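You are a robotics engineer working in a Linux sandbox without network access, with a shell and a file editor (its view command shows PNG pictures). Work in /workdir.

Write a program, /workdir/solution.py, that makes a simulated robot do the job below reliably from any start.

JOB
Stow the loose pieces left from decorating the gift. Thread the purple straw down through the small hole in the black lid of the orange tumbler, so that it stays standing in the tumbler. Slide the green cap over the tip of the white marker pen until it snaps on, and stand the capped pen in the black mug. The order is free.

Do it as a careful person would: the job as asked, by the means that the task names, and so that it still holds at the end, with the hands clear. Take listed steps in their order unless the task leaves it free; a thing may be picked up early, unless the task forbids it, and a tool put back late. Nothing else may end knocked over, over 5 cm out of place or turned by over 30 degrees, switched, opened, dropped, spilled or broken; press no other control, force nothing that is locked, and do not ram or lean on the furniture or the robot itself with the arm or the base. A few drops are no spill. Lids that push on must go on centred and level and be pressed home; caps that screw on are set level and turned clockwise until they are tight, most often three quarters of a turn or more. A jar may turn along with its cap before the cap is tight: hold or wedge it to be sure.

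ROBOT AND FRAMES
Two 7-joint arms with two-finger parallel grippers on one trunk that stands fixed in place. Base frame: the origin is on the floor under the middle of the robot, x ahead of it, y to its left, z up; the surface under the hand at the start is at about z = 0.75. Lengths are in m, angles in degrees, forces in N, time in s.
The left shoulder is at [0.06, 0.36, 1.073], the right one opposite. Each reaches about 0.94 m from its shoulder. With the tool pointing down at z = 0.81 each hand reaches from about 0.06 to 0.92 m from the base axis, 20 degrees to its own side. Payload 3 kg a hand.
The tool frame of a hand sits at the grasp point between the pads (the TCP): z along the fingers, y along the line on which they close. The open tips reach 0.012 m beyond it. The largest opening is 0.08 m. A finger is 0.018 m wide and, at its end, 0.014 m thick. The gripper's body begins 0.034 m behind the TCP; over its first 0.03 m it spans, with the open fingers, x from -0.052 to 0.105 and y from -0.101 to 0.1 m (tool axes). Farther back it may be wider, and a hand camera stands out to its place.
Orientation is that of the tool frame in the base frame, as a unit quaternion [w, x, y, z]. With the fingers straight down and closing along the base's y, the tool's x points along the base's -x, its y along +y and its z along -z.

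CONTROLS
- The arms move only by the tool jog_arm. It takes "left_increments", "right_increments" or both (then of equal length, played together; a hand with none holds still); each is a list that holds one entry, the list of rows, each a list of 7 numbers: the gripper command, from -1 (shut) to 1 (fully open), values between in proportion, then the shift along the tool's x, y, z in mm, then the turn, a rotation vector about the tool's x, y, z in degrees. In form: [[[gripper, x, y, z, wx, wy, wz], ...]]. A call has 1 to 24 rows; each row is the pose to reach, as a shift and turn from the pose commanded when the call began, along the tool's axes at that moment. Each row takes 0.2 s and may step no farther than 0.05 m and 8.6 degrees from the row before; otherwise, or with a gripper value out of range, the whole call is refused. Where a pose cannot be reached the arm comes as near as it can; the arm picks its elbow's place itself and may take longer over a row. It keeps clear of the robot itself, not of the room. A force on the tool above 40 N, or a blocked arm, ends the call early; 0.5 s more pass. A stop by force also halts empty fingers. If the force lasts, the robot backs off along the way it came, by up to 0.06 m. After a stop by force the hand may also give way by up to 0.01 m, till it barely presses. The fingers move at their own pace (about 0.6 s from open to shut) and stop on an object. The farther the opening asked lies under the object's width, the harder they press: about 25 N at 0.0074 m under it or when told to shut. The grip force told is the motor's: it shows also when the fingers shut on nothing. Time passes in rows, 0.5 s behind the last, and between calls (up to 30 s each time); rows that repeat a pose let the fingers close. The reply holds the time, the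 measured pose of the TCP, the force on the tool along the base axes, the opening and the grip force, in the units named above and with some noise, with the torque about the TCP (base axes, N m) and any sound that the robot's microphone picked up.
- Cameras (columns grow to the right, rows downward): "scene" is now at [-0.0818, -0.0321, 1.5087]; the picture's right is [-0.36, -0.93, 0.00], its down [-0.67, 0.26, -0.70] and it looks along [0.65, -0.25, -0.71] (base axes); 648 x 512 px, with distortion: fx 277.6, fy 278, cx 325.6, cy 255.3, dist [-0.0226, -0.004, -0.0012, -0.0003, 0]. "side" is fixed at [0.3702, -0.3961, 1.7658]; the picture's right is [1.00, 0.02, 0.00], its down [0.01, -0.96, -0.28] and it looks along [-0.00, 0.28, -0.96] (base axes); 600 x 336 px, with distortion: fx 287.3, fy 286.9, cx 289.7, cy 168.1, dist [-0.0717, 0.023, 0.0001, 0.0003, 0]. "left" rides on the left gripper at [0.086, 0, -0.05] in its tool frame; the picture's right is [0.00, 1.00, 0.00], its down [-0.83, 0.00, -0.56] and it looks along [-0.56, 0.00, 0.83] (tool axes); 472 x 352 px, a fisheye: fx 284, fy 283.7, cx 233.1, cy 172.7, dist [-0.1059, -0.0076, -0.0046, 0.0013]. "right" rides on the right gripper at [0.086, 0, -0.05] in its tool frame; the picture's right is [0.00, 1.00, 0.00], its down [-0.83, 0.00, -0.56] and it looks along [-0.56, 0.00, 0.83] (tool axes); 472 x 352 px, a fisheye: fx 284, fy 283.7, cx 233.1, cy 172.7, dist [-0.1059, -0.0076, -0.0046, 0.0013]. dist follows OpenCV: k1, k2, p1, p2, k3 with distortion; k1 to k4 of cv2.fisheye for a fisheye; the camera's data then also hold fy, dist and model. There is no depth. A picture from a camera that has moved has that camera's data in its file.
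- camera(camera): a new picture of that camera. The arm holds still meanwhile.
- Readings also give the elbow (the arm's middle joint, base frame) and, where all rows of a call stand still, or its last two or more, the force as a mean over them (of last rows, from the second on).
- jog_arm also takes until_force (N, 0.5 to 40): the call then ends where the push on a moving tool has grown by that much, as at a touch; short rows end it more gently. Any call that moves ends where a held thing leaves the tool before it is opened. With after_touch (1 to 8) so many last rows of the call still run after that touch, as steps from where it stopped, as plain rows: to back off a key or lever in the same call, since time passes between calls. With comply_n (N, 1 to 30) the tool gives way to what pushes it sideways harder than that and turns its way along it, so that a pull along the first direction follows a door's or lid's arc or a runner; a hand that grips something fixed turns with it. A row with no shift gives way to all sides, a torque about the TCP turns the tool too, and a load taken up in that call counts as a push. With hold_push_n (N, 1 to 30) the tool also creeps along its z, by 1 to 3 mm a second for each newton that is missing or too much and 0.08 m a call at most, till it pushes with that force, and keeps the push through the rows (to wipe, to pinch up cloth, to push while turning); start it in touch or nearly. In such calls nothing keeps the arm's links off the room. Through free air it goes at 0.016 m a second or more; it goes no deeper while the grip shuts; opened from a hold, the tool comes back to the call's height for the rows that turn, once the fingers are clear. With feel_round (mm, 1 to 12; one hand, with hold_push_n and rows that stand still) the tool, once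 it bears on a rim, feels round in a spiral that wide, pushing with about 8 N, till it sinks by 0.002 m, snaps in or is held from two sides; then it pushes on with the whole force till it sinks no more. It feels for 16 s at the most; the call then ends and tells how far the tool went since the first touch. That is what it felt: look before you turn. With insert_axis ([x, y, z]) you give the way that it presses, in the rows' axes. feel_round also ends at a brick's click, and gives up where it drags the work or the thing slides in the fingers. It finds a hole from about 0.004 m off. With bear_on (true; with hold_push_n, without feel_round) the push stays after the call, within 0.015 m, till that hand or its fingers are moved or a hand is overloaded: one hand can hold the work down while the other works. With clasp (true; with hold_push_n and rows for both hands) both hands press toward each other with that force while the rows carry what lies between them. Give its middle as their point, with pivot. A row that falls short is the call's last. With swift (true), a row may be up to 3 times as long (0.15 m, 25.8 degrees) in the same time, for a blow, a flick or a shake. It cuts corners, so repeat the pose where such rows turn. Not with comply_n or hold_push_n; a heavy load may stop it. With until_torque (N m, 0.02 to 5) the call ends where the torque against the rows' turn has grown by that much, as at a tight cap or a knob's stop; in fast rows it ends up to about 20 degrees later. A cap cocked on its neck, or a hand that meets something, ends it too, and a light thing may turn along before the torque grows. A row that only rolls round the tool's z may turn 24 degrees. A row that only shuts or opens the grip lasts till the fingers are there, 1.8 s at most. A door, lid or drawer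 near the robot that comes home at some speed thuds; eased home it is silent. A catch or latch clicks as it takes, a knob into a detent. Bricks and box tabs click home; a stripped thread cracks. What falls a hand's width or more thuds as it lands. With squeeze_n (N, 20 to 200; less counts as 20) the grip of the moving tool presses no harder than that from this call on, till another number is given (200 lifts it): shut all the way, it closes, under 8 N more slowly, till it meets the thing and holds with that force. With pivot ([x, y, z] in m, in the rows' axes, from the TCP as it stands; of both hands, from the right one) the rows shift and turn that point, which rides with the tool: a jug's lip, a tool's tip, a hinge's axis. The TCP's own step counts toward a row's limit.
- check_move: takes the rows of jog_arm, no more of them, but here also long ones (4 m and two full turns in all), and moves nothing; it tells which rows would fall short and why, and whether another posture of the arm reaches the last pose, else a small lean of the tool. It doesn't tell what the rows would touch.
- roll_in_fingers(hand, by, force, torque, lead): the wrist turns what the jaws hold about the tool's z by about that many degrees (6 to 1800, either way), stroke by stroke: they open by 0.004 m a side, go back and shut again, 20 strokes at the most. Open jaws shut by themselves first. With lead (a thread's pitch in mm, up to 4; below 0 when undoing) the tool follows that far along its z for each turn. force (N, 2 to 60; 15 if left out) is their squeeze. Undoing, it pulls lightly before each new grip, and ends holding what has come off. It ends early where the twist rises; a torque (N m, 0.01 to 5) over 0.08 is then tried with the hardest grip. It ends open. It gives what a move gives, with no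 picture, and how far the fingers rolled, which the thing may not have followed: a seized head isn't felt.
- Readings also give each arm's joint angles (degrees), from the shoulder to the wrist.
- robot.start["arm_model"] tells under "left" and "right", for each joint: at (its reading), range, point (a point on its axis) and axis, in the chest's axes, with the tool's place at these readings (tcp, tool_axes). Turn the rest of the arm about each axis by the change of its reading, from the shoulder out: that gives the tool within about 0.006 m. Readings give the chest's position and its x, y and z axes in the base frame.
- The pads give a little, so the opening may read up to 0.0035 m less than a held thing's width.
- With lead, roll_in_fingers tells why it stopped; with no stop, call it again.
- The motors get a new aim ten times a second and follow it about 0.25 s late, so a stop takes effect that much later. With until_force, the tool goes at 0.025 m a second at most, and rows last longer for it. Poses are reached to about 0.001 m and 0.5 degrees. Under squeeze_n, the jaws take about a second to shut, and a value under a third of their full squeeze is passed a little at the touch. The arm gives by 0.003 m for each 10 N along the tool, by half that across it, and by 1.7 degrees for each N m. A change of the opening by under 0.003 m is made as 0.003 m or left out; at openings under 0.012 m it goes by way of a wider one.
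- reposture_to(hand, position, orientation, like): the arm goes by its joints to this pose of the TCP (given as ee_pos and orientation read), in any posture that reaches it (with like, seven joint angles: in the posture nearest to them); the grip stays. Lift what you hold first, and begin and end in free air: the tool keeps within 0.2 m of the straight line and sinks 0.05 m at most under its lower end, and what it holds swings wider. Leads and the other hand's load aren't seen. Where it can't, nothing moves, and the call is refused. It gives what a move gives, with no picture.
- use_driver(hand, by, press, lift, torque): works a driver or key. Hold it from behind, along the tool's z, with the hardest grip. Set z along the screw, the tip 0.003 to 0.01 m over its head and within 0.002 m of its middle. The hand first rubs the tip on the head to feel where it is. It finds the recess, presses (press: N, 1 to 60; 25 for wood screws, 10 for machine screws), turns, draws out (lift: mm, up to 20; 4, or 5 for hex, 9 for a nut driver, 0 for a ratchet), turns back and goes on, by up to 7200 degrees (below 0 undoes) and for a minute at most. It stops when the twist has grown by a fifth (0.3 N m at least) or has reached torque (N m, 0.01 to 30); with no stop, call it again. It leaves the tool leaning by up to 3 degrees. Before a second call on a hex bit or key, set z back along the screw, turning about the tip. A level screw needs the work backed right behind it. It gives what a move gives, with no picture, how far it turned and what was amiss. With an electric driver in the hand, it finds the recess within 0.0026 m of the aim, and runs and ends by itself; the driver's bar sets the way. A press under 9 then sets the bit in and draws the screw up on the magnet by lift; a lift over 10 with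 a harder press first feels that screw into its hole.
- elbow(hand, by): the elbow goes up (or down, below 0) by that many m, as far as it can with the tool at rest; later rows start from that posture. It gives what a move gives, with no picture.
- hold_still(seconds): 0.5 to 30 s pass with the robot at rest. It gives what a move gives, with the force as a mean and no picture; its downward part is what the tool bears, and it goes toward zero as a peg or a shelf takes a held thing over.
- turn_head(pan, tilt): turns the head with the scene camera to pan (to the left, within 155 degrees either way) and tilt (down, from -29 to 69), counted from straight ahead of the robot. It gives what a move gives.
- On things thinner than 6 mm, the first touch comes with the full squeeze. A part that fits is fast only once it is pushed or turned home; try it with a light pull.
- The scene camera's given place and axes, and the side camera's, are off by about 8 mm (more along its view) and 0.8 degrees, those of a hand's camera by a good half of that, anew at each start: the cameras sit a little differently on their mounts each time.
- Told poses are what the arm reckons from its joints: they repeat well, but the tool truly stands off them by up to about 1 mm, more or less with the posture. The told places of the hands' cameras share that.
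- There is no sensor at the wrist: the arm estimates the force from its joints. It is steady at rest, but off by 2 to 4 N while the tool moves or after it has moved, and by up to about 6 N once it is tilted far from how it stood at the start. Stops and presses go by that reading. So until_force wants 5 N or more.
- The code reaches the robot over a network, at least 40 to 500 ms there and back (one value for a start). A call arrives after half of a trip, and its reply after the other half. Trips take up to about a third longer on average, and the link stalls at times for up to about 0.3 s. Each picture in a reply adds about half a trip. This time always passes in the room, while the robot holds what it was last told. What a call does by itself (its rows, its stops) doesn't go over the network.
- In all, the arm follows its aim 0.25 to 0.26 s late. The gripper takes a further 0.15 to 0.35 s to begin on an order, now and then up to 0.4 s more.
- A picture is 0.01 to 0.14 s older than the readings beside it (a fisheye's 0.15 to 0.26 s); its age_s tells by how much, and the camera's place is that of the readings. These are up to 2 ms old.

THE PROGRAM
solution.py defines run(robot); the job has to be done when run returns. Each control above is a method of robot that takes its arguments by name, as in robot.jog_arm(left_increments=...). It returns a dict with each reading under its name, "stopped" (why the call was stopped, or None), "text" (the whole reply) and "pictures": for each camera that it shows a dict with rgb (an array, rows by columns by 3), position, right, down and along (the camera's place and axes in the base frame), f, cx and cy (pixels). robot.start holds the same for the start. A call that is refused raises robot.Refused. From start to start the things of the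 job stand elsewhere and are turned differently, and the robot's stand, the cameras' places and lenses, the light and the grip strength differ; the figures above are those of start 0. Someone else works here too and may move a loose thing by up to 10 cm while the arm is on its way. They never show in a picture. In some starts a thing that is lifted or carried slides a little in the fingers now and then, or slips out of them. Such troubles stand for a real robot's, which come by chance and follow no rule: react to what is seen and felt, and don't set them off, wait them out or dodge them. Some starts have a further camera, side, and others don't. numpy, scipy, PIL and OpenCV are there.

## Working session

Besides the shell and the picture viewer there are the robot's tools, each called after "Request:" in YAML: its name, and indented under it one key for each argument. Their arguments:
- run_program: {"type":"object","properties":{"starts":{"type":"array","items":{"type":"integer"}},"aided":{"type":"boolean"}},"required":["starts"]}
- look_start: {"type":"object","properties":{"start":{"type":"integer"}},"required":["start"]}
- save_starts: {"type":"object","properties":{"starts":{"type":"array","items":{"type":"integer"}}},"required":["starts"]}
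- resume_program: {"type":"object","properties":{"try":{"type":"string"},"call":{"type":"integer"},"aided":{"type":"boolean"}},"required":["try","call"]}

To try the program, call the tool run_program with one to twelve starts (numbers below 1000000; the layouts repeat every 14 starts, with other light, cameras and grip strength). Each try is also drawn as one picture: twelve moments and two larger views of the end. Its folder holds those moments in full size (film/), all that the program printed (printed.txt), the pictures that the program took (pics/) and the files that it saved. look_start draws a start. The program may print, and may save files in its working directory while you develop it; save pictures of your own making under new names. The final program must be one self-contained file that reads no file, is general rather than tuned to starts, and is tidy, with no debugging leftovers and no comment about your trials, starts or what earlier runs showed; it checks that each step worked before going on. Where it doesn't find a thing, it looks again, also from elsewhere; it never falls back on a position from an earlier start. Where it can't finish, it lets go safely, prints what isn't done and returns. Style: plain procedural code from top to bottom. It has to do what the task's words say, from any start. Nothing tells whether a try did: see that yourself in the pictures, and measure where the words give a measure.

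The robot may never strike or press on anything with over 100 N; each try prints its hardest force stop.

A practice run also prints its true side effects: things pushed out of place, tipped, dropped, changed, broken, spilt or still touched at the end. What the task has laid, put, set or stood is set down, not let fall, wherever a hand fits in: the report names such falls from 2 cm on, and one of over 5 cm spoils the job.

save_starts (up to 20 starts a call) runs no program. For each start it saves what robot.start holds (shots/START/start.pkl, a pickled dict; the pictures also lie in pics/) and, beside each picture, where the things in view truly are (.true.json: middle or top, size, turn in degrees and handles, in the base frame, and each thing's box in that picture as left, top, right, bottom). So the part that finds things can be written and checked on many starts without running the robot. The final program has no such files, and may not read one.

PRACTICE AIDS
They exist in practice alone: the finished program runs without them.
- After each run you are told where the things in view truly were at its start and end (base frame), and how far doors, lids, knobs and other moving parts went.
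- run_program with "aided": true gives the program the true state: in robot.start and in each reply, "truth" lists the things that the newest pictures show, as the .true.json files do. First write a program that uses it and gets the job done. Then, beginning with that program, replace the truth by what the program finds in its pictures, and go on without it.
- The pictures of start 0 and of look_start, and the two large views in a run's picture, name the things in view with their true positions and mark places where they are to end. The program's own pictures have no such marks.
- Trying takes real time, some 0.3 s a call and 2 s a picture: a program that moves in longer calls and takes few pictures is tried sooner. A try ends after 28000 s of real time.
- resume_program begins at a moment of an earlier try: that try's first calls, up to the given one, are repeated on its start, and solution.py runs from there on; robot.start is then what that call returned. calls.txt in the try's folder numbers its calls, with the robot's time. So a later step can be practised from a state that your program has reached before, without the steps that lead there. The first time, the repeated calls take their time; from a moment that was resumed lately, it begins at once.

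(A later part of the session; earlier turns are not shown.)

Request:
run_program:
  starts: [700,1401,2102,2803,3504,4205,4906,5607,6308,7009,7710,8411]

```text
start 700: the program ran to its end; ended at 250 s after 120 calls; force stops 0; side effects: none; picture: runs/031_start700/film.png
truly, at the start (base frame, m): straw middle [0.422, -0.481, 0.754], turned -157.0 degrees; straw hole top [0.45, -0.1, 0.754], turned -100.0 degrees; marker pen middle [0.399, 0.129, 0.758], turned 1.0 degrees; mug top [0.583, 0.191, 0.757], turned -89.0 degrees; tumbler lid middle [0.45, -0.1, 0.92], turned -90.0 degrees; pouch of peanut butter cups middle [0.655, -0.275, 0.847], turned -112.0 degrees; mug middle [0.583, 0.173, 0.797], turned -89.0 degrees; halloween tumbler middle [0.45, -0.1, 0.836], turned -90.0 degrees; candy corn plush toy middle [0.753, 0.142, 0.894]; marker cap middle [0.417, 0.16, 0.773], turned -90.0 degrees; black bath bomb box middle [0.748, 0.102, 0.804], turned -79.0 degrees; wooden gift tag middle [0.59, 0.325, 0.752], turned -82.0 degrees; navy box lid middle [0.856, 0.116, 0.862], turned -78.0 degrees; bath bomb box flap middle [0.773, -0.022, 0.803], turned to 0.0 degrees (shut 0.0, open 150.0); wooden gift tag middle [0.67, 0.35, 0.752], turned -140.0 degrees; pouch of crispy chocolates middle [0.8, -0.365, 0.845], turned -102.0 degrees
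truly, at the end (base frame, m): straw middle [0.451, -0.1, 0.869], turned 120.0 degrees; straw hole top [0.45, -0.1, 0.754], turned -100.0 degrees; marker pen middle [0.581, 0.191, 0.816], turned -95.0 degrees; mug top [0.583, 0.191, 0.757], turned -89.0 degrees; marker cap middle [0.581, 0.191, 0.868], turned -140.0 degrees; wooden gift tag middle [0.59, 0.325, 0.752], turned -82.0 degrees; pouch of peanut butter cups middle [0.655, -0.275, 0.847], turned -112.0 degrees; tumbler lid middle [0.45, -0.1, 0.92], turned -90.0 degrees; wooden gift tag middle [0.67, 0.35, 0.752], turned -140.0 degrees; mug middle [0.583, 0.173, 0.797], turned -89.0 degrees; halloween tumbler middle [0.45, -0.1, 0.836], turned -90.0 degrees; boo basket middle [0.715, 0.61, 0.846], turned -87.0 degrees; wrapped peanut butter cup middle [0.664, -0.646, 0.762], turned 70.0 degrees; pouch of crispy chocolates middle [0.8, -0.365, 0.845], turned -102.0 degrees; candy jar lid middle [0.8, -0.55, 0.862], turned -90.0 degrees; wrapped peanut butter cup middle [0.648, -0.687, 0.762], turned 110.0 degrees
truly, parts that move: bath bomb box flap turns from 0 (shut) to 150 (open) degrees: 0 at the start, 0 to 0 on the way, 0 at the end

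start 1401: the program ran to its end; ended at 321 s after 143 calls; force stops 0; side effects: none; picture: runs/031_start1401/film.png
truly, at the start (base frame, m): straw middle [0.337, -0.282, 0.754], turned 67.0 degrees; straw hole top [0.45, -0.05, 0.754], turned -100.0 degrees; marker pen middle [0.399, 0.179, 0.758], turned 1.0 degrees; mug top [0.577, 0.131, 0.757], turned -148.0 degrees; pouch of peanut butter cups middle [0.655, -0.225, 0.847], turned -112.0 degrees; mug middle [0.562, 0.121, 0.797], turned -148.0 degrees; marker cap middle [0.417, 0.21, 0.773], turned -90.0 degrees; pouch of crispy chocolates middle [0.8, -0.315, 0.845], turned -102.0 degrees; tumbler lid middle [0.45, -0.05, 0.92], turned -90.0 degrees; halloween tumbler middle [0.45, -0.05, 0.836], turned -90.0 degrees; candy corn plush toy middle [0.753, 0.192, 0.894]; black bath bomb box middle [0.748, 0.152, 0.804], turned -79.0 degrees; wooden gift tag middle [0.59, 0.375, 0.752], turned -82.0 degrees; candy jar lid middle [0.8, -0.5, 0.862], turned -90.0 degrees; bath bomb box flap middle [0.773, 0.028, 0.803], turned to 0.0 degrees (shut 0.0, open 150.0); wooden gift tag middle [0.67, 0.4, 0.752], turned -140.0 degrees
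truly, at the end (base frame, m): straw middle [0.45, -0.049, 0.869], turned -113.0 degrees; straw hole top [0.45, -0.05, 0.754], turned -100.0 degrees; marker pen middle [0.576, 0.13, 0.816], turned -27.0 degrees; mug top [0.577, 0.131, 0.757], turned -148.0 degrees; wooden gift tag middle [0.59, 0.375, 0.752], turned -82.0 degrees; pouch of peanut butter cups middle [0.655, -0.225, 0.847], turned -112.0 degrees; wooden gift tag middle [0.67, 0.4, 0.752], turned -140.0 degrees; marker cap middle [0.576, 0.13, 0.868], turned -91.0 degrees; wrapped peanut butter cup middle [0.664, -0.596, 0.762], turned 70.0 degrees; wrapped peanut butter cup middle [0.648, -0.637, 0.762], turned 110.0 degrees; mug middle [0.562, 0.121, 0.797], turned -148.0 degrees; candy bowl middle [0.68, -0.625, 0.781], turned -90.0 degrees; tumbler lid middle [0.45, -0.05, 0.92], turned -90.0 degrees; candy jar lid middle [0.8, -0.5, 0.862], turned -90.0 degrees; wrapped peanut butter cup middle [0.702, -0.6, 0.762], turned 30.0 degrees; wrapped peanut butter cup middle [0.683, -0.629, 0.762], turned -90.0 degrees
truly, parts that move: bath bomb box flap turns from 0 (shut) to 150 (open) degrees: 0 at the start, 0 to 0 on the way, 0 at the end

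start 2102: the program ran to its end; ended at 317 s after 172 calls; force stops 0; side effects: none; picture: runs/031_start2102/film.png
truly, at the start (base frame, m): straw middle [0.37, -0.263, 0.754], turned 73.0 degrees; straw hole top [0.45, 0.0, 0.754], turned -100.0 degrees; marker pen middle [0.399, 0.229, 0.758], turned 1.0 degrees; mug top [0.558, 0.226, 0.757], turned -160.0 degrees; tumbler lid middle [0.45, 0.0, 0.92], turned -90.0 degrees; candy corn plush toy middle [0.753, 0.242, 0.894]; halloween tumbler middle [0.45, 0.0, 0.836], turned -90.0 degrees; mug middle [0.541, 0.22, 0.797], turned -160.0 degrees; pouch of peanut butter cups middle [0.655, -0.175, 0.847], turned -112.0 degrees; black bath bomb box middle [0.748, 0.202, 0.804], turned -79.0 degrees; marker cap middle [0.417, 0.26, 0.773], turned -90.0 degrees; wooden gift tag middle [0.59, 0.425, 0.752], turned -82.0 degrees; navy box lid middle [0.856, 0.216, 0.862], turned -78.0 degrees; wooden gift tag middle [0.67, 0.45, 0.752], turned -140.0 degrees; bath bomb box flap middle [0.773, 0.078, 0.803], turned to 0.0 degrees (shut 0.0, open 150.0); navy gift box middle [0.856, 0.216, 0.816], turned -78.0 degrees
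truly, at the end (base frame, m): straw middle [0.449, 0.0, 0.869], turned 0.0 degrees; straw hole top [0.45, 0.0, 0.754], turned -100.0 degrees; marker pen middle [0.557, 0.226, 0.816], turned -118.0 degrees; mug top [0.558, 0.226, 0.757], turned -160.0 degrees; marker cap middle [0.557, 0.226, 0.868], turned -27.0 degrees; wooden gift tag middle [0.59, 0.425, 0.752], turned -82.0 degrees; mug middle [0.541, 0.22, 0.797], turned -160.0 degrees; wooden gift tag middle [0.67, 0.45, 0.752], turned -140.0 degrees; wrapped peanut butter cup middle [0.664, -0.546, 0.762], turned 70.0 degrees; wrapped peanut butter cup middle [0.648, -0.587, 0.762], turned 110.0 degrees; candy bowl middle [0.68, -0.575, 0.781], turned -90.0 degrees; pouch of peanut butter cups middle [0.655, -0.175, 0.847], turned -112.0 degrees; wrapped peanut butter cup middle [0.683, -0.579, 0.762], turned -90.0 degrees; wrapped peanut butter cup middle [0.702, -0.55, 0.762], turned 30.0 degrees; candy jar lid middle [0.8, -0.45, 0.862], turned -90.0 degrees; wrapped peanut butter cup middle [0.691, -0.609, 0.762], turned -50.0 degrees
truly, parts that move: bath bomb box flap turns from 0 (shut) to 150 (open) degrees: 0 at the start, 0 to 0 on the way, 0 at the end

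start 2803: the program ran to its end; ended at 228 s after 131 calls; force stops 0; side effects: none; picture: runs/031_start2803/film.png
truly, at the start (base frame, m): straw middle [0.477, -0.378, 0.754], turned 135.0 degrees; straw hole top [0.45, -0.05, 0.754], turned -100.0 degrees; marker pen middle [0.399, 0.179, 0.758], turned 1.0 degrees; mug top [0.567, 0.256, 0.757], turned -179.0 degrees; tumbler lid middle [0.45, -0.05, 0.92], turned -90.0 degrees; pouch of peanut butter cups middle [0.655, -0.225, 0.847], turned -112.0 degrees; mug middle [0.549, 0.255, 0.797], turned -179.0 degrees; marker cap middle [0.417, 0.21, 0.773], turned -90.0 degrees; halloween tumbler middle [0.45, -0.05, 0.836], turned -90.0 degrees; wooden gift tag middle [0.59, 0.375, 0.752], turned -82.0 degrees; candy corn plush toy middle [0.753, 0.192, 0.894]; black bath bomb box middle [0.748, 0.152, 0.804], turned -79.0 degrees; pouch of crispy chocolates middle [0.8, -0.315, 0.845], turned -102.0 degrees; wooden gift tag middle [0.67, 0.4, 0.752], turned -140.0 degrees; navy box lid middle [0.856, 0.166, 0.862], turned -78.0 degrees; bath bomb box flap middle [0.773, 0.028, 0.803], turned to 0.0 degrees (shut 0.0, open 150.0)
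truly, at the end (base frame, m): straw middle [0.451, -0.05, 0.869], turned -34.0 degrees; straw hole top [0.45, -0.05, 0.754], turned -100.0 degrees; marker pen middle [0.567, 0.256, 0.816], turned -140.0 degrees; mug top [0.567, 0.256, 0.757], turned -179.0 degrees; marker cap middle [0.567, 0.256, 0.868], turned 154.0 degrees; wooden gift tag middle [0.59, 0.375, 0.752], turned -82.0 degrees; mug middle [0.549, 0.255, 0.797], turned -179.0 degrees; pouch of peanut butter cups middle [0.655, -0.225, 0.847], turned -112.0 degrees; wooden gift tag middle [0.67, 0.4, 0.752], turned -140.0 degrees; wrapped peanut butter cup middle [0.664, -0.596, 0.762], turned 70.0 degrees; wrapped peanut butter cup middle [0.648, -0.637, 0.762], turned 110.0 degrees; tumbler lid middle [0.45, -0.05, 0.92], turned -90.0 degrees; candy bowl middle [0.68, -0.625, 0.781], turned -90.0 degrees; candy jar lid middle [0.8, -0.5, 0.862], turned -90.0 degrees; wrapped peanut butter cup middle [0.702, -0.6, 0.762], turned 30.0 degrees; wrapped peanut butter cup middle [0.683, -0.629, 0.762], turned -90.0 degrees
truly, parts that move: bath bomb box flap turns from 0 (shut) to 150 (open) degrees: 0 at the start, 0 to 0 on the way, 0 at the end

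start 3504: the program ran to its end; ended at 265 s after 147 calls; force stops 0; side effects: none; picture: runs/031_start3504/film.png
truly, at the start (base frame, m): straw middle [0.398, -0.238, 0.754], turned 29.0 degrees; marker pen middle [0.349, 0.229, 0.758], turned 1.0 degrees; mug top [0.503, 0.285, 0.757], turned -105.0 degrees; pouch of peanut butter cups middle [0.605, -0.175, 0.847], turned -112.0 degrees; mug middle [0.498, 0.268, 0.797], turned -105.0 degrees; tumbler lid middle [0.4, 0.0, 0.92], turned -90.0 degrees; wooden gift tag middle [0.54, 0.425, 0.752], turned -82.0 degrees; candy corn plush toy middle [0.703, 0.242, 0.894]; wooden gift tag middle [0.62, 0.45, 0.752], turned -140.0 degrees; halloween tumbler middle [0.4, 0.0, 0.836], turned -90.0 degrees; black bath bomb box middle [0.698, 0.202, 0.804], turned -79.0 degrees; navy box lid middle [0.806, 0.216, 0.862], turned -78.0 degrees; marker cap middle [0.367, 0.26, 0.773], turned -90.0 degrees; pouch of crispy chocolates middle [0.75, -0.265, 0.845], turned -102.0 degrees; navy gift box middle [0.806, 0.216, 0.816], turned -78.0 degrees; bath bomb box flap middle [0.723, 0.078, 0.803], turned to 0.0 degrees (shut 0.0, open 150.0)
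truly, at the end (base frame, m): straw middle [0.4, 0.0, 0.869], turned -61.0 degrees; straw hole top [0.4, 0.0, 0.754], turned -100.0 degrees; marker pen middle [0.504, 0.285, 0.816], turned -71.0 degrees; mug top [0.503, 0.285, 0.757], turned -105.0 degrees; marker cap middle [0.504, 0.285, 0.868], turned -120.0 degrees; mug middle [0.498, 0.268, 0.797], turned -105.0 degrees; wooden gift tag middle [0.54, 0.425, 0.752], turned -82.0 degrees; wooden gift tag middle [0.62, 0.45, 0.752], turned -140.0 degrees; wrapped peanut butter cup middle [0.614, -0.546, 0.762], turned 70.0 degrees; wrapped peanut butter cup middle [0.598, -0.587, 0.762], turned 110.0 degrees; candy bowl middle [0.63, -0.575, 0.781], turned -90.0 degrees; pouch of peanut butter cups middle [0.605, -0.175, 0.847], turned -112.0 degrees; wrapped peanut butter cup middle [0.633, -0.579, 0.762], turned -90.0 degrees; wrapped peanut butter cup middle [0.652, -0.55, 0.762], turned 30.0 degrees; candy jar lid middle [0.75, -0.45, 0.862], turned -90.0 degrees; wrapped peanut butter cup middle [0.641, -0.609, 0.762], turned -50.0 degrees
truly, parts that move: bath bomb box flap turns from 0 (shut) to 150 (open) degrees: 0 at the start, 0 to 0 on the way, 0 at the end

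start 4205: the program ran to its end; ended at 332 s after 148 calls; force stops 0; side effects: none; picture: runs/031_start4205/film.png
truly, at the start (base frame, m): straw middle [0.354, -0.248, 0.754], turned -107.0 degrees; straw hole top [0.45, -0.05, 0.754], turned -100.0 degrees; marker pen middle [0.399, 0.179, 0.758], turned 1.0 degrees; mug top [0.535, 0.243, 0.757], turned 70.0 degrees; pouch of peanut butter cups middle [0.655, -0.225, 0.847], turned -112.0 degrees; tumbler lid middle [0.45, -0.05, 0.92], turned -90.0 degrees; mug middle [0.541, 0.26, 0.797], turned 70.0 degrees; candy corn plush toy middle [0.753, 0.192, 0.894]; halloween tumbler middle [0.45, -0.05, 0.836], turned -90.0 degrees; marker cap middle [0.417, 0.21, 0.773], turned -90.0 degrees; pouch of crispy chocolates middle [0.8, -0.315, 0.845], turned -102.0 degrees; wooden gift tag middle [0.59, 0.375, 0.752], turned -82.0 degrees; black bath bomb box middle [0.748, 0.152, 0.804], turned -79.0 degrees; wooden gift tag middle [0.67, 0.4, 0.752], turned -140.0 degrees; navy box lid middle [0.856, 0.166, 0.862], turned -78.0 degrees; bath bomb box flap middle [0.773, 0.028, 0.803], turned to 0.0 degrees (shut 0.0, open 150.0)
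truly, at the end (base frame, m): straw middle [0.451, -0.05, 0.869], turned 174.0 degrees; straw hole top [0.45, -0.05, 0.754], turned -100.0 degrees; marker pen middle [0.535, 0.241, 0.816], turned -119.0 degrees; mug top [0.535, 0.243, 0.757], turned 70.0 degrees; marker cap middle [0.535, 0.241, 0.868], turned 173.0 degrees; mug middle [0.541, 0.26, 0.797], turned 70.0 degrees; wooden gift tag middle [0.59, 0.375, 0.752], turned -82.0 degrees; pouch of peanut butter cups middle [0.655, -0.225, 0.847], turned -112.0 degrees; wooden gift tag middle [0.67, 0.4, 0.752], turned -140.0 degrees; wrapped peanut butter cup middle [0.664, -0.596, 0.762], turned 70.0 degrees; wrapped peanut butter cup middle [0.648, -0.637, 0.762], turned 110.0 degrees; tumbler lid middle [0.45, -0.05, 0.92], turned -90.0 degrees; candy bowl middle [0.68, -0.625, 0.781], turned -90.0 degrees; candy jar lid middle [0.8, -0.5, 0.862], turned -90.0 degrees; wrapped peanut butter cup middle [0.702, -0.6, 0.762], turned 30.0 degrees; wrapped peanut butter cup middle [0.683, -0.629, 0.762], turned -90.0 degrees
truly, parts that move: bath bomb box flap turns from 0 (shut) to 150 (open) degrees: 0 at the start, 0 to 0 on the way, 0 at the end

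start 4906: the program ran to its end; ended at 260 s after 144 calls; force stops 0; side effects: none; picture: runs/031_start4906/film.png
truly, at the start (base frame, m): straw middle [0.378, -0.274, 0.754], turned 35.0 degrees; straw hole top [0.4, 0.0, 0.754], turned -100.0 degrees; marker pen middle [0.349, 0.229, 0.758], turned 1.0 degrees; mug top [0.502, 0.318, 0.757], turned -139.0 degrees; tumbler lid middle [0.4, 0.0, 0.92], turned -90.0 degrees; pouch of peanut butter cups middle [0.605, -0.175, 0.847], turned -112.0 degrees; halloween tumbler middle [0.4, 0.0, 0.836], turned -90.0 degrees; mug middle [0.489, 0.306, 0.797], turned -139.0 degrees; pouch of crispy chocolates middle [0.75, -0.265, 0.845], turned -102.0 degrees; marker cap middle [0.367, 0.26, 0.773], turned -90.0 degrees; bath bomb box flap middle [0.723, 0.078, 0.803], turned to 0.0 degrees (shut 0.0, open 150.0); candy corn plush toy middle [0.703, 0.242, 0.894]; wooden gift tag middle [0.54, 0.425, 0.752], turned -82.0 degrees; wooden gift tag middle [0.62, 0.45, 0.752], turned -140.0 degrees; black bath bomb box middle [0.698, 0.202, 0.804], turned -79.0 degrees; navy box lid middle [0.806, 0.216, 0.862], turned -78.0 degrees
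truly, at the end (base frame, m): straw middle [0.401, 0.0, 0.869], turned 55.0 degrees; straw hole top [0.4, 0.0, 0.754], turned -100.0 degrees; marker pen middle [0.502, 0.318, 0.816], turned -91.0 degrees; mug top [0.502, 0.318, 0.757], turned -139.0 degrees; marker cap middle [0.502, 0.318, 0.868], turned -93.0 degrees; mug middle [0.489, 0.306, 0.797], turned -139.0 degrees; wooden gift tag middle [0.54, 0.425, 0.752], turned -82.0 degrees; wooden gift tag middle [0.62, 0.45, 0.752], turned -140.0 degrees; wrapped peanut butter cup middle [0.614, -0.546, 0.762], turned 70.0 degrees; wrapped peanut butter cup middle [0.598, -0.587, 0.762], turned 110.0 degrees; candy bowl middle [0.63, -0.575, 0.781], turned -90.0 degrees; pouch of peanut butter cups middle [0.605, -0.175, 0.847], turned -112.0 degrees; wrapped peanut butter cup middle [0.633, -0.579, 0.762], turned -90.0 degrees; wrapped peanut butter cup middle [0.652, -0.55, 0.762], turned 30.0 degrees; candy jar lid middle [0.75, -0.45, 0.862], turned -90.0 degrees; wrapped peanut butter cup middle [0.641, -0.609, 0.762], turned -50.0 degrees
truly, parts that move: bath bomb box flap turns from 0 (shut) to 150 (open) degrees: 0 at the start, 0 to 0 on the way, 0 at the end
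Setback: the left hand didn't get through (the held thing left the tool)

start 5607: the program ran to its end; ended at 232 s after 122 calls; force stops 0; side effects: none; picture: runs/031_start5607/film.png
truly, at the start (base frame, m): straw middle [0.329, -0.304, 0.754], turned 166.0 degrees; straw hole top [0.4, -0.05, 0.754], turned -100.0 degrees; marker pen middle [0.349, 0.179, 0.758], turned 1.0 degrees; mug top [0.503, 0.217, 0.757], turned 156.0 degrees; pouch of peanut butter cups middle [0.605, -0.225, 0.847], turned -112.0 degrees; pouch of crispy chocolates middle [0.75, -0.315, 0.845], turned -102.0 degrees; candy corn plush toy middle [0.703, 0.192, 0.894]; mug middle [0.487, 0.224, 0.797], turned 156.0 degrees; candy jar lid middle [0.75, -0.5, 0.862], turned -90.0 degrees; wooden gift tag middle [0.54, 0.375, 0.752], turned -82.0 degrees; black bath bomb box middle [0.698, 0.152, 0.804], turned -79.0 degrees; marker cap middle [0.367, 0.21, 0.773], turned -90.0 degrees; wooden gift tag middle [0.62, 0.4, 0.752], turned -140.0 degrees; tumbler lid middle [0.4, -0.05, 0.92], turned -90.0 degrees; candy jar middle [0.75, -0.5, 0.807], turned -90.0 degrees; navy box lid middle [0.806, 0.166, 0.862], turned -78.0 degrees
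truly, at the end (base frame, m): straw middle [0.4, -0.049, 0.869], turned -113.0 degrees; straw hole top [0.4, -0.05, 0.754], turned -100.0 degrees; marker pen middle [0.504, 0.217, 0.816], turned -95.0 degrees; mug top [0.503, 0.217, 0.757], turned 156.0 degrees; marker cap middle [0.504, 0.217, 0.868], turned -128.0 degrees; wooden gift tag middle [0.54, 0.375, 0.752], turned -82.0 degrees; mug middle [0.487, 0.224, 0.797], turned 156.0 degrees; wooden gift tag middle [0.62, 0.4, 0.752], turned -140.0 degrees; pouch of peanut butter cups middle [0.605, -0.225, 0.847], turned -112.0 degrees; wrapped peanut butter cup middle [0.614, -0.596, 0.762], turned 70.0 degrees; wrapped peanut butter cup middle [0.598, -0.637, 0.762], turned 110.0 degrees; candy bowl middle [0.63, -0.625, 0.781], turned -90.0 degrees; candy jar lid middle [0.75, -0.5, 0.862], turned -90.0 degrees; tumbler lid middle [0.4, -0.05, 0.92], turned -90.0 degrees; wrapped peanut butter cup middle [0.652, -0.6, 0.762], turned 30.0 degrees; wrapped peanut butter cup middle [0.633, -0.629, 0.762], turned -90.0 degrees
truly, parts that move: bath bomb box flap turns from 0 (shut) to 150 (open) degrees: 0 at the start, 0 to 0 on the way, 0 at the end

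start 6308: the program ran to its end; ended at 232 s after 120 calls; force stops 0; side effects: none; picture: runs/031_start6308/film.png
truly, at the start (base frame, m): straw middle [0.404, -0.322, 0.754], turned -62.0 degrees; straw hole top [0.45, 0.0, 0.754], turned -100.0 degrees; marker pen middle [0.399, 0.229, 0.758], turned 1.0 degrees; mug top [0.543, 0.294, 0.757], turned 28.0 degrees; mug middle [0.559, 0.302, 0.797], turned 28.0 degrees; pouch of peanut butter cups middle [0.655, -0.175, 0.847], turned -112.0 degrees; marker cap middle [0.417, 0.26, 0.773], turned -90.0 degrees; pouch of crispy chocolates middle [0.8, -0.265, 0.845], turned -102.0 degrees; wooden gift tag middle [0.59, 0.425, 0.752], turned -82.0 degrees; candy corn plush toy middle [0.753, 0.242, 0.894]; tumbler lid middle [0.45, 0.0, 0.92], turned -90.0 degrees; black bath bomb box middle [0.748, 0.202, 0.804], turned -79.0 degrees; wooden gift tag middle [0.67, 0.45, 0.752], turned -140.0 degrees; halloween tumbler middle [0.45, 0.0, 0.836], turned -90.0 degrees; bath bomb box flap middle [0.773, 0.078, 0.803], turned to 0.0 degrees (shut 0.0, open 150.0); candy jar lid middle [0.8, -0.45, 0.862], turned -90.0 degrees
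truly, at the end (base frame, m): straw middle [0.451, 0.001, 0.869], turned 34.0 degrees; straw hole top [0.45, 0.0, 0.754], turned -100.0 degrees; marker pen middle [0.542, 0.294, 0.816], turned -48.0 degrees; mug top [0.543, 0.294, 0.757], turned 28.0 degrees; marker cap middle [0.542, 0.294, 0.868], turned -117.0 degrees; mug middle [0.559, 0.302, 0.797], turned 28.0 degrees; wooden gift tag middle [0.59, 0.425, 0.752], turned -82.0 degrees; wooden gift tag middle [0.67, 0.45, 0.752], turned -140.0 degrees; wrapped peanut butter cup middle [0.664, -0.546, 0.762], turned 70.0 degrees; wrapped peanut butter cup middle [0.648, -0.587, 0.762], turned 110.0 degrees; candy bowl middle [0.68, -0.575, 0.781], turned -90.0 degrees; pouch of peanut butter cups middle [0.655, -0.175, 0.847], turned -112.0 degrees; wrapped peanut butter cup middle [0.683, -0.579, 0.762], turned -90.0 degrees; wrapped peanut butter cup middle [0.703, -0.549, 0.762], turned 30.0 degrees; candy jar lid middle [0.8, -0.45, 0.862], turned -90.0 degrees; wrapped peanut butter cup middle [0.691, -0.609, 0.762], turned -50.0 degrees
truly, parts that move: bath bomb box flap turns from 0 (shut) to 150 (open) degrees: 0 at the start, 0 to 0 on the way, 0 at the end

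start 7009: the program ran to its end; ended at 213 s after 122 calls; force stops 0; side effects: none; picture: runs/031_start7009/film.png
truly, at the start (base frame, m): straw middle [0.383, -0.418, 0.754], turned 141.0 degrees; straw hole top [0.45, 0.0, 0.754], turned -100.0 degrees; marker pen middle [0.399, 0.229, 0.758], turned 1.0 degrees; mug top [0.538, 0.177, 0.757], turned -65.0 degrees; candy corn plush toy middle [0.753, 0.242, 0.894]; black bath bomb box middle [0.748, 0.202, 0.804], turned -79.0 degrees; mug middle [0.546, 0.161, 0.797], turned -65.0 degrees; pouch of peanut butter cups middle [0.655, -0.175, 0.847], turned -112.0 degrees; navy box lid middle [0.856, 0.216, 0.862], turned -78.0 degrees; tumbler lid middle [0.45, 0.0, 0.92], turned -90.0 degrees; bath bomb box flap middle [0.773, 0.078, 0.803], turned to 0.0 degrees (shut 0.0, open 150.0); navy gift box middle [0.856, 0.216, 0.816], turned -78.0 degrees; marker cap middle [0.417, 0.26, 0.773], turned -90.0 degrees; wooden gift tag middle [0.59, 0.425, 0.752], turned -82.0 degrees; pouch of crispy chocolates middle [0.8, -0.265, 0.845], turned -102.0 degrees; wooden gift tag middle [0.67, 0.45, 0.752], turned -140.0 degrees
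truly, at the end (base frame, m): straw middle [0.449, -0.001, 0.869], turned 76.0 degrees; straw hole top [0.45, 0.0, 0.754], turned -100.0 degrees; marker pen middle [0.538, 0.176, 0.816], turned -28.0 degrees; mug top [0.538, 0.177, 0.757], turned -65.0 degrees; wooden gift tag middle [0.59, 0.425, 0.752], turned -82.0 degrees; marker cap middle [0.538, 0.176, 0.868], turned -29.0 degrees; wooden gift tag middle [0.67, 0.45, 0.752], turned -140.0 degrees; mug middle [0.546, 0.161, 0.797], turned -65.0 degrees; wrapped peanut butter cup middle [0.664, -0.546, 0.762], turned 70.0 degrees; wrapped peanut butter cup middle [0.648, -0.587, 0.762], turned 110.0 degrees; candy bowl middle [0.68, -0.575, 0.781], turned -90.0 degrees; pouch of peanut butter cups middle [0.655, -0.175, 0.847], turned -112.0 degrees; wrapped peanut butter cup middle [0.683, -0.579, 0.762], turned -90.0 degrees; wrapped peanut butter cup middle [0.702, -0.55, 0.762], turned 30.0 degrees; candy jar lid middle [0.8, -0.45, 0.862], turned -90.0 degrees; wrapped peanut butter cup middle [0.691, -0.609, 0.762], turned -50.0 degrees
truly, parts that move: bath bomb box flap turns from 0 (shut) to 150 (open) degrees: 0 at the start, 0 to 0 on the way, 0 at the end

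start 7710: the program ran to its end; ended at 250 s after 141 calls; force stops 0; side effects: none; picture: runs/031_start7710/film.png
truly, at the start (base frame, m): straw middle [0.503, -0.404, 0.754], turned -30.0 degrees; straw hole top [0.5, -0.05, 0.754], turned -100.0 degrees; marker pen middle [0.449, 0.179, 0.758], turned 1.0 degrees; mug top [0.577, 0.178, 0.757], turned -19.0 degrees; pouch of peanut butter cups middle [0.705, -0.225, 0.847], turned -112.0 degrees; tumbler lid middle [0.5, -0.05, 0.92], turned -90.0 degrees; marker cap middle [0.467, 0.21, 0.773], turned -90.0 degrees; mug middle [0.594, 0.172, 0.797], turned -19.0 degrees; pouch of crispy chocolates middle [0.85, -0.315, 0.845], turned -102.0 degrees; halloween tumbler middle [0.5, -0.05, 0.836], turned -90.0 degrees; candy jar lid middle [0.85, -0.5, 0.862], turned -90.0 degrees; candy jar middle [0.85, -0.5, 0.807], turned -90.0 degrees; wooden gift tag middle [0.64, 0.375, 0.752], turned -82.0 degrees; candy corn plush toy middle [0.803, 0.192, 0.894]; wrapped peanut butter cup middle [0.714, -0.596, 0.762], turned 70.0 degrees; black bath bomb box middle [0.798, 0.152, 0.804], turned -79.0 degrees
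truly, at the end (base frame, m): straw middle [0.5, -0.05, 0.869], turned 1.0 degrees; straw hole top [0.5, -0.05, 0.754], turned -100.0 degrees; marker pen middle [0.578, 0.177, 0.816], turned -74.0 degrees; mug top [0.577, 0.178, 0.757], turned -19.0 degrees; wooden gift tag middle [0.64, 0.375, 0.752], turned -82.0 degrees; marker cap middle [0.578, 0.177, 0.868], turned -106.0 degrees; wooden gift tag middle [0.72, 0.4, 0.752], turned -140.0 degrees; pouch of peanut butter cups middle [0.705, -0.225, 0.847], turned -112.0 degrees; mug middle [0.594, 0.172, 0.797], turned -19.0 degrees; wrapped peanut butter cup middle [0.714, -0.596, 0.762], turned 70.0 degrees; wrapped peanut butter cup middle [0.698, -0.637, 0.762], turned 110.0 degrees; tumbler lid middle [0.5, -0.05, 0.92], turned -90.0 degrees; candy bowl middle [0.73, -0.625, 0.781], turned -90.0 degrees; candy jar lid middle [0.85, -0.5, 0.862], turned -90.0 degrees; wrapped peanut butter cup middle [0.753, -0.599, 0.762], turned 30.0 degrees; wrapped peanut butter cup middle [0.733, -0.629, 0.762], turned -90.0 degrees
truly, parts that move: bath bomb box flap turns from 0 (shut) to 150 (open) degrees: 0 at the start, 0 to 0 on the way, 0 at the end

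start 8411: the program ran to its end; ended at 218 s after 121 calls; force stops 0; side effects: none; picture: runs/031_start8411/film.png
truly, at the start (base frame, m): straw middle [0.421, -0.449, 0.754], turned -176.0 degrees; straw hole top [0.45, -0.05, 0.754], turned -100.0 degrees; marker pen middle [0.399, 0.179, 0.758], turned 1.0 degrees; mug top [0.542, 0.132, 0.757], turned -88.0 degrees; candy corn plush toy middle [0.753, 0.192, 0.894]; black bath bomb box middle [0.748, 0.152, 0.804], turned -79.0 degrees; pouch of peanut butter cups middle [0.655, -0.225, 0.847], turned -112.0 degrees; mug middle [0.543, 0.114, 0.797], turned -88.0 degrees; navy box lid middle [0.856, 0.166, 0.862], turned -78.0 degrees; tumbler lid middle [0.45, -0.05, 0.92], turned -90.0 degrees; wooden gift tag middle [0.59, 0.375, 0.752], turned -82.0 degrees; wooden gift tag middle [0.67, 0.4, 0.752], turned -140.0 degrees; halloween tumbler middle [0.45, -0.05, 0.836], turned -90.0 degrees; navy gift box middle [0.856, 0.166, 0.816], turned -78.0 degrees; marker cap middle [0.417, 0.21, 0.773], turned -90.0 degrees; bath bomb box flap middle [0.773, 0.028, 0.803], turned to 0.0 degrees (shut 0.0, open 150.0)
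truly, at the end (base frame, m): straw middle [0.45, -0.05, 0.869], turned -30.0 degrees; straw hole top [0.45, -0.05, 0.754], turned -100.0 degrees; marker pen middle [0.542, 0.132, 0.816], turned -89.0 degrees; mug top [0.542, 0.132, 0.757], turned -88.0 degrees; wooden gift tag middle [0.59, 0.375, 0.752], turned -82.0 degrees; wooden gift tag middle [0.67, 0.4, 0.752], turned -140.0 degrees; pouch of peanut butter cups middle [0.655, -0.225, 0.847], turned -112.0 degrees; marker cap middle [0.542, 0.132, 0.868], turned -110.0 degrees; wrapped peanut butter cup middle [0.664, -0.596, 0.762], turned 70.0 degrees; mug middle [0.543, 0.114, 0.797], turned -88.0 degrees; wrapped peanut butter cup middle [0.648, -0.637, 0.762], turned 110.0 degrees; candy bowl middle [0.68, -0.625, 0.781], turned -90.0 degrees; tumbler lid middle [0.45, -0.05, 0.92], turned -90.0 degrees; candy jar lid middle [0.8, -0.5, 0.862], turned -90.0 degrees; wrapped peanut butter cup middle [0.703, -0.599, 0.762], turned 30.0 degrees; wrapped peanut butter cup middle [0.683, -0.629, 0.762], turned -90.0 degrees
truly, parts that move: bath bomb box flap turns from 0 (shut) to 150 (open) degrees: 0 at the start, 0 to 0 on the way, 0 at the end
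```

View /workdir/runs/031_start4906/film.png

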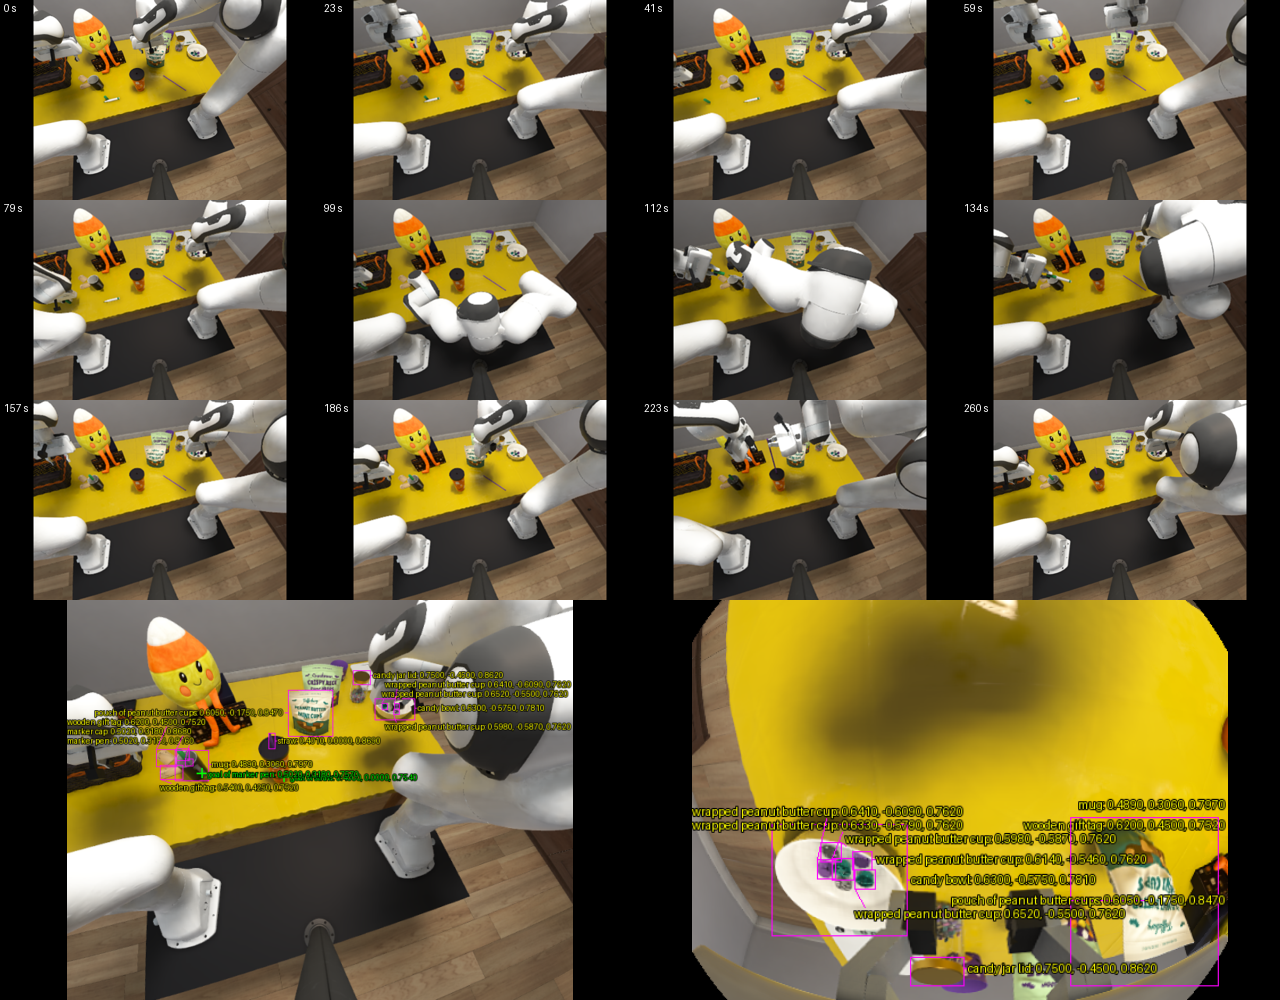

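```bash
cd /workdir; for d in runs/031_start*; do echo $d $(cat $d/printed.txt | head -3) $(ls $d/pics | wc -l); done; cat runs/031_start4906/calls.txt | sed -n 15,60p | cut -c1-200; ls runs/031_start4906/pics runs/031_start4906/film; cat pm.py
```

```text
runs/031_start1401 82
runs/031_start2102 86
runs/031_start2803 82
runs/031_start3504 84
runs/031_start4205 82
runs/031_start4906 Setback: the left hand didn't get through (the held thing left the tool) 90
runs/031_start5607 78
runs/031_start6308 78
runs/031_start700 78
runs/031_start7009 78
runs/031_start7710 82
runs/031_start8411 78
15 24.5 s camera
16 25.1 s check_move
17 27.1 s jog_arm
18 28.9 s jog_arm
19 29.0 s camera
20 30.2 s jog_arm
21 34.0 s jog_arm
22 35.6 s jog_arm
23 38.2 s jog_arm
24 40.6 s jog_arm
25 42.2 s hold_still
26 44.0 s jog_arm
27 45.4 s jog_arm
28 46.8 s jog_arm
29 48.4 s jog_arm
30 49.6 s jog_arm
31 51.5 s jog_arm
32 51.5 s camera
33 53.4 s jog_arm
34 53.5 s camera
35 56.1 s jog_arm
36 56.2 s camera
37 58.7 s jog_arm
38 58.8 s camera
39 66.6 s jog_arm
40 69.6 s jog_arm
41 69.7 s camera
42 70.1 s check_move
43 71.7 s jog_arm
44 73.5 s jog_arm
45 73.6 s camera
46 74.8 s jog_arm
47 78.6 s jog_arm
48 80.2 s jog_arm
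49 82.8 s jog_arm
50 87.0 s jog_arm
51 87.1 s camera
52 88.3 s check_move
53 92.0 s jog_arm
54 94.0 s jog_arm
55 94.1 s camera
56 95.3 s jog_arm
57 99.1 s jog_arm
58 100.7 s jog_arm
59 103.5 s jog_arm
60 105.7 s jog_arm
runs/031_start4906/film:
00_0s.png
01_23s.png
02_41s.png
03_59s.png
04_79s.png
05_99s.png
06_112s.png
07_134s.png
08_157s.png
09_186s.png
10_223s.png
11_260s.png

runs/031_start4906/pics:
000_left.json
000_left.png
000_right.json
000_right.png
000_scene.json
000_scene.png
000_side.json
000_side.png
002_left.json
002_left.png
004_right.json
004_right.png
007_left.json
007_left.png
009_right.json
009_right.png
011_left.json
011_left.png
014_right.json
014_right.png
018_left.json
018_left.png
023_left.json
023_left.png
039_left.json
039_left.png
042_right.json
042_right.png
044_left.json
044_left.png
047_right.json
047_right.png
051_left.json
051_left.png
056_left.json
056_left.png
064_right.json
064_right.png
069_right.json
069_right.png
079_left.json
079_left.png
080_right.json
080_right.png
084_left.json
084_left.png
085_right.json
085_right.png
088_left.json
088_left.png
089_right.json
089_right.png
103_left.json
103_left.png
107_left.json
107_left.png
113_left.json
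113_left.png
115_left.json
115_left.png
117_left.json
117_left.png
119_right.json
119_right.png
122_left.json
122_left.png
124_right.json
124_right.png
127_left.json
127_left.png
131_right.json
131_right.png
137_right.json
137_right.png
150_left.json
150_left.png
152_left.json
152_left.png
156_left.json
156_left.png
158_left.json
158_left.png
161_left.json
161_left.png
164_left.json
164_left.png
170_left.json
170_left.png
173_left.json
173_left.png
# pm.py RUN cols scale name...   (program pictures by number)
import sys,glob
from PIL import Image, ImageDraw
run,cols,sc=sys.argv[1],int(sys.argv[2]),float(sys.argv[3])
fs=[(glob.glob(f'runs/{run}/film/{int(n[1:]):02d}_*.png') if n[0]=='f' else glob.glob(f'runs/{run}/pics/{int(n):03d}_*.png'))[0] for n in sys.argv[4:]]
W,H=int(472*sc),int(352*sc)
out=Image.new('RGB',(cols*W,-(-len(fs)//cols)*H))
for k,f in enumerate(fs):
    im=Image.open(f).convert('RGB').resize((W,H),Image.LANCZOS); ImageDraw.Draw(im).text((5,5),f.split('/')[-1]); out.paste(im,(W*(k%cols),H*(k//cols)))
out.save('v/m.png')
```

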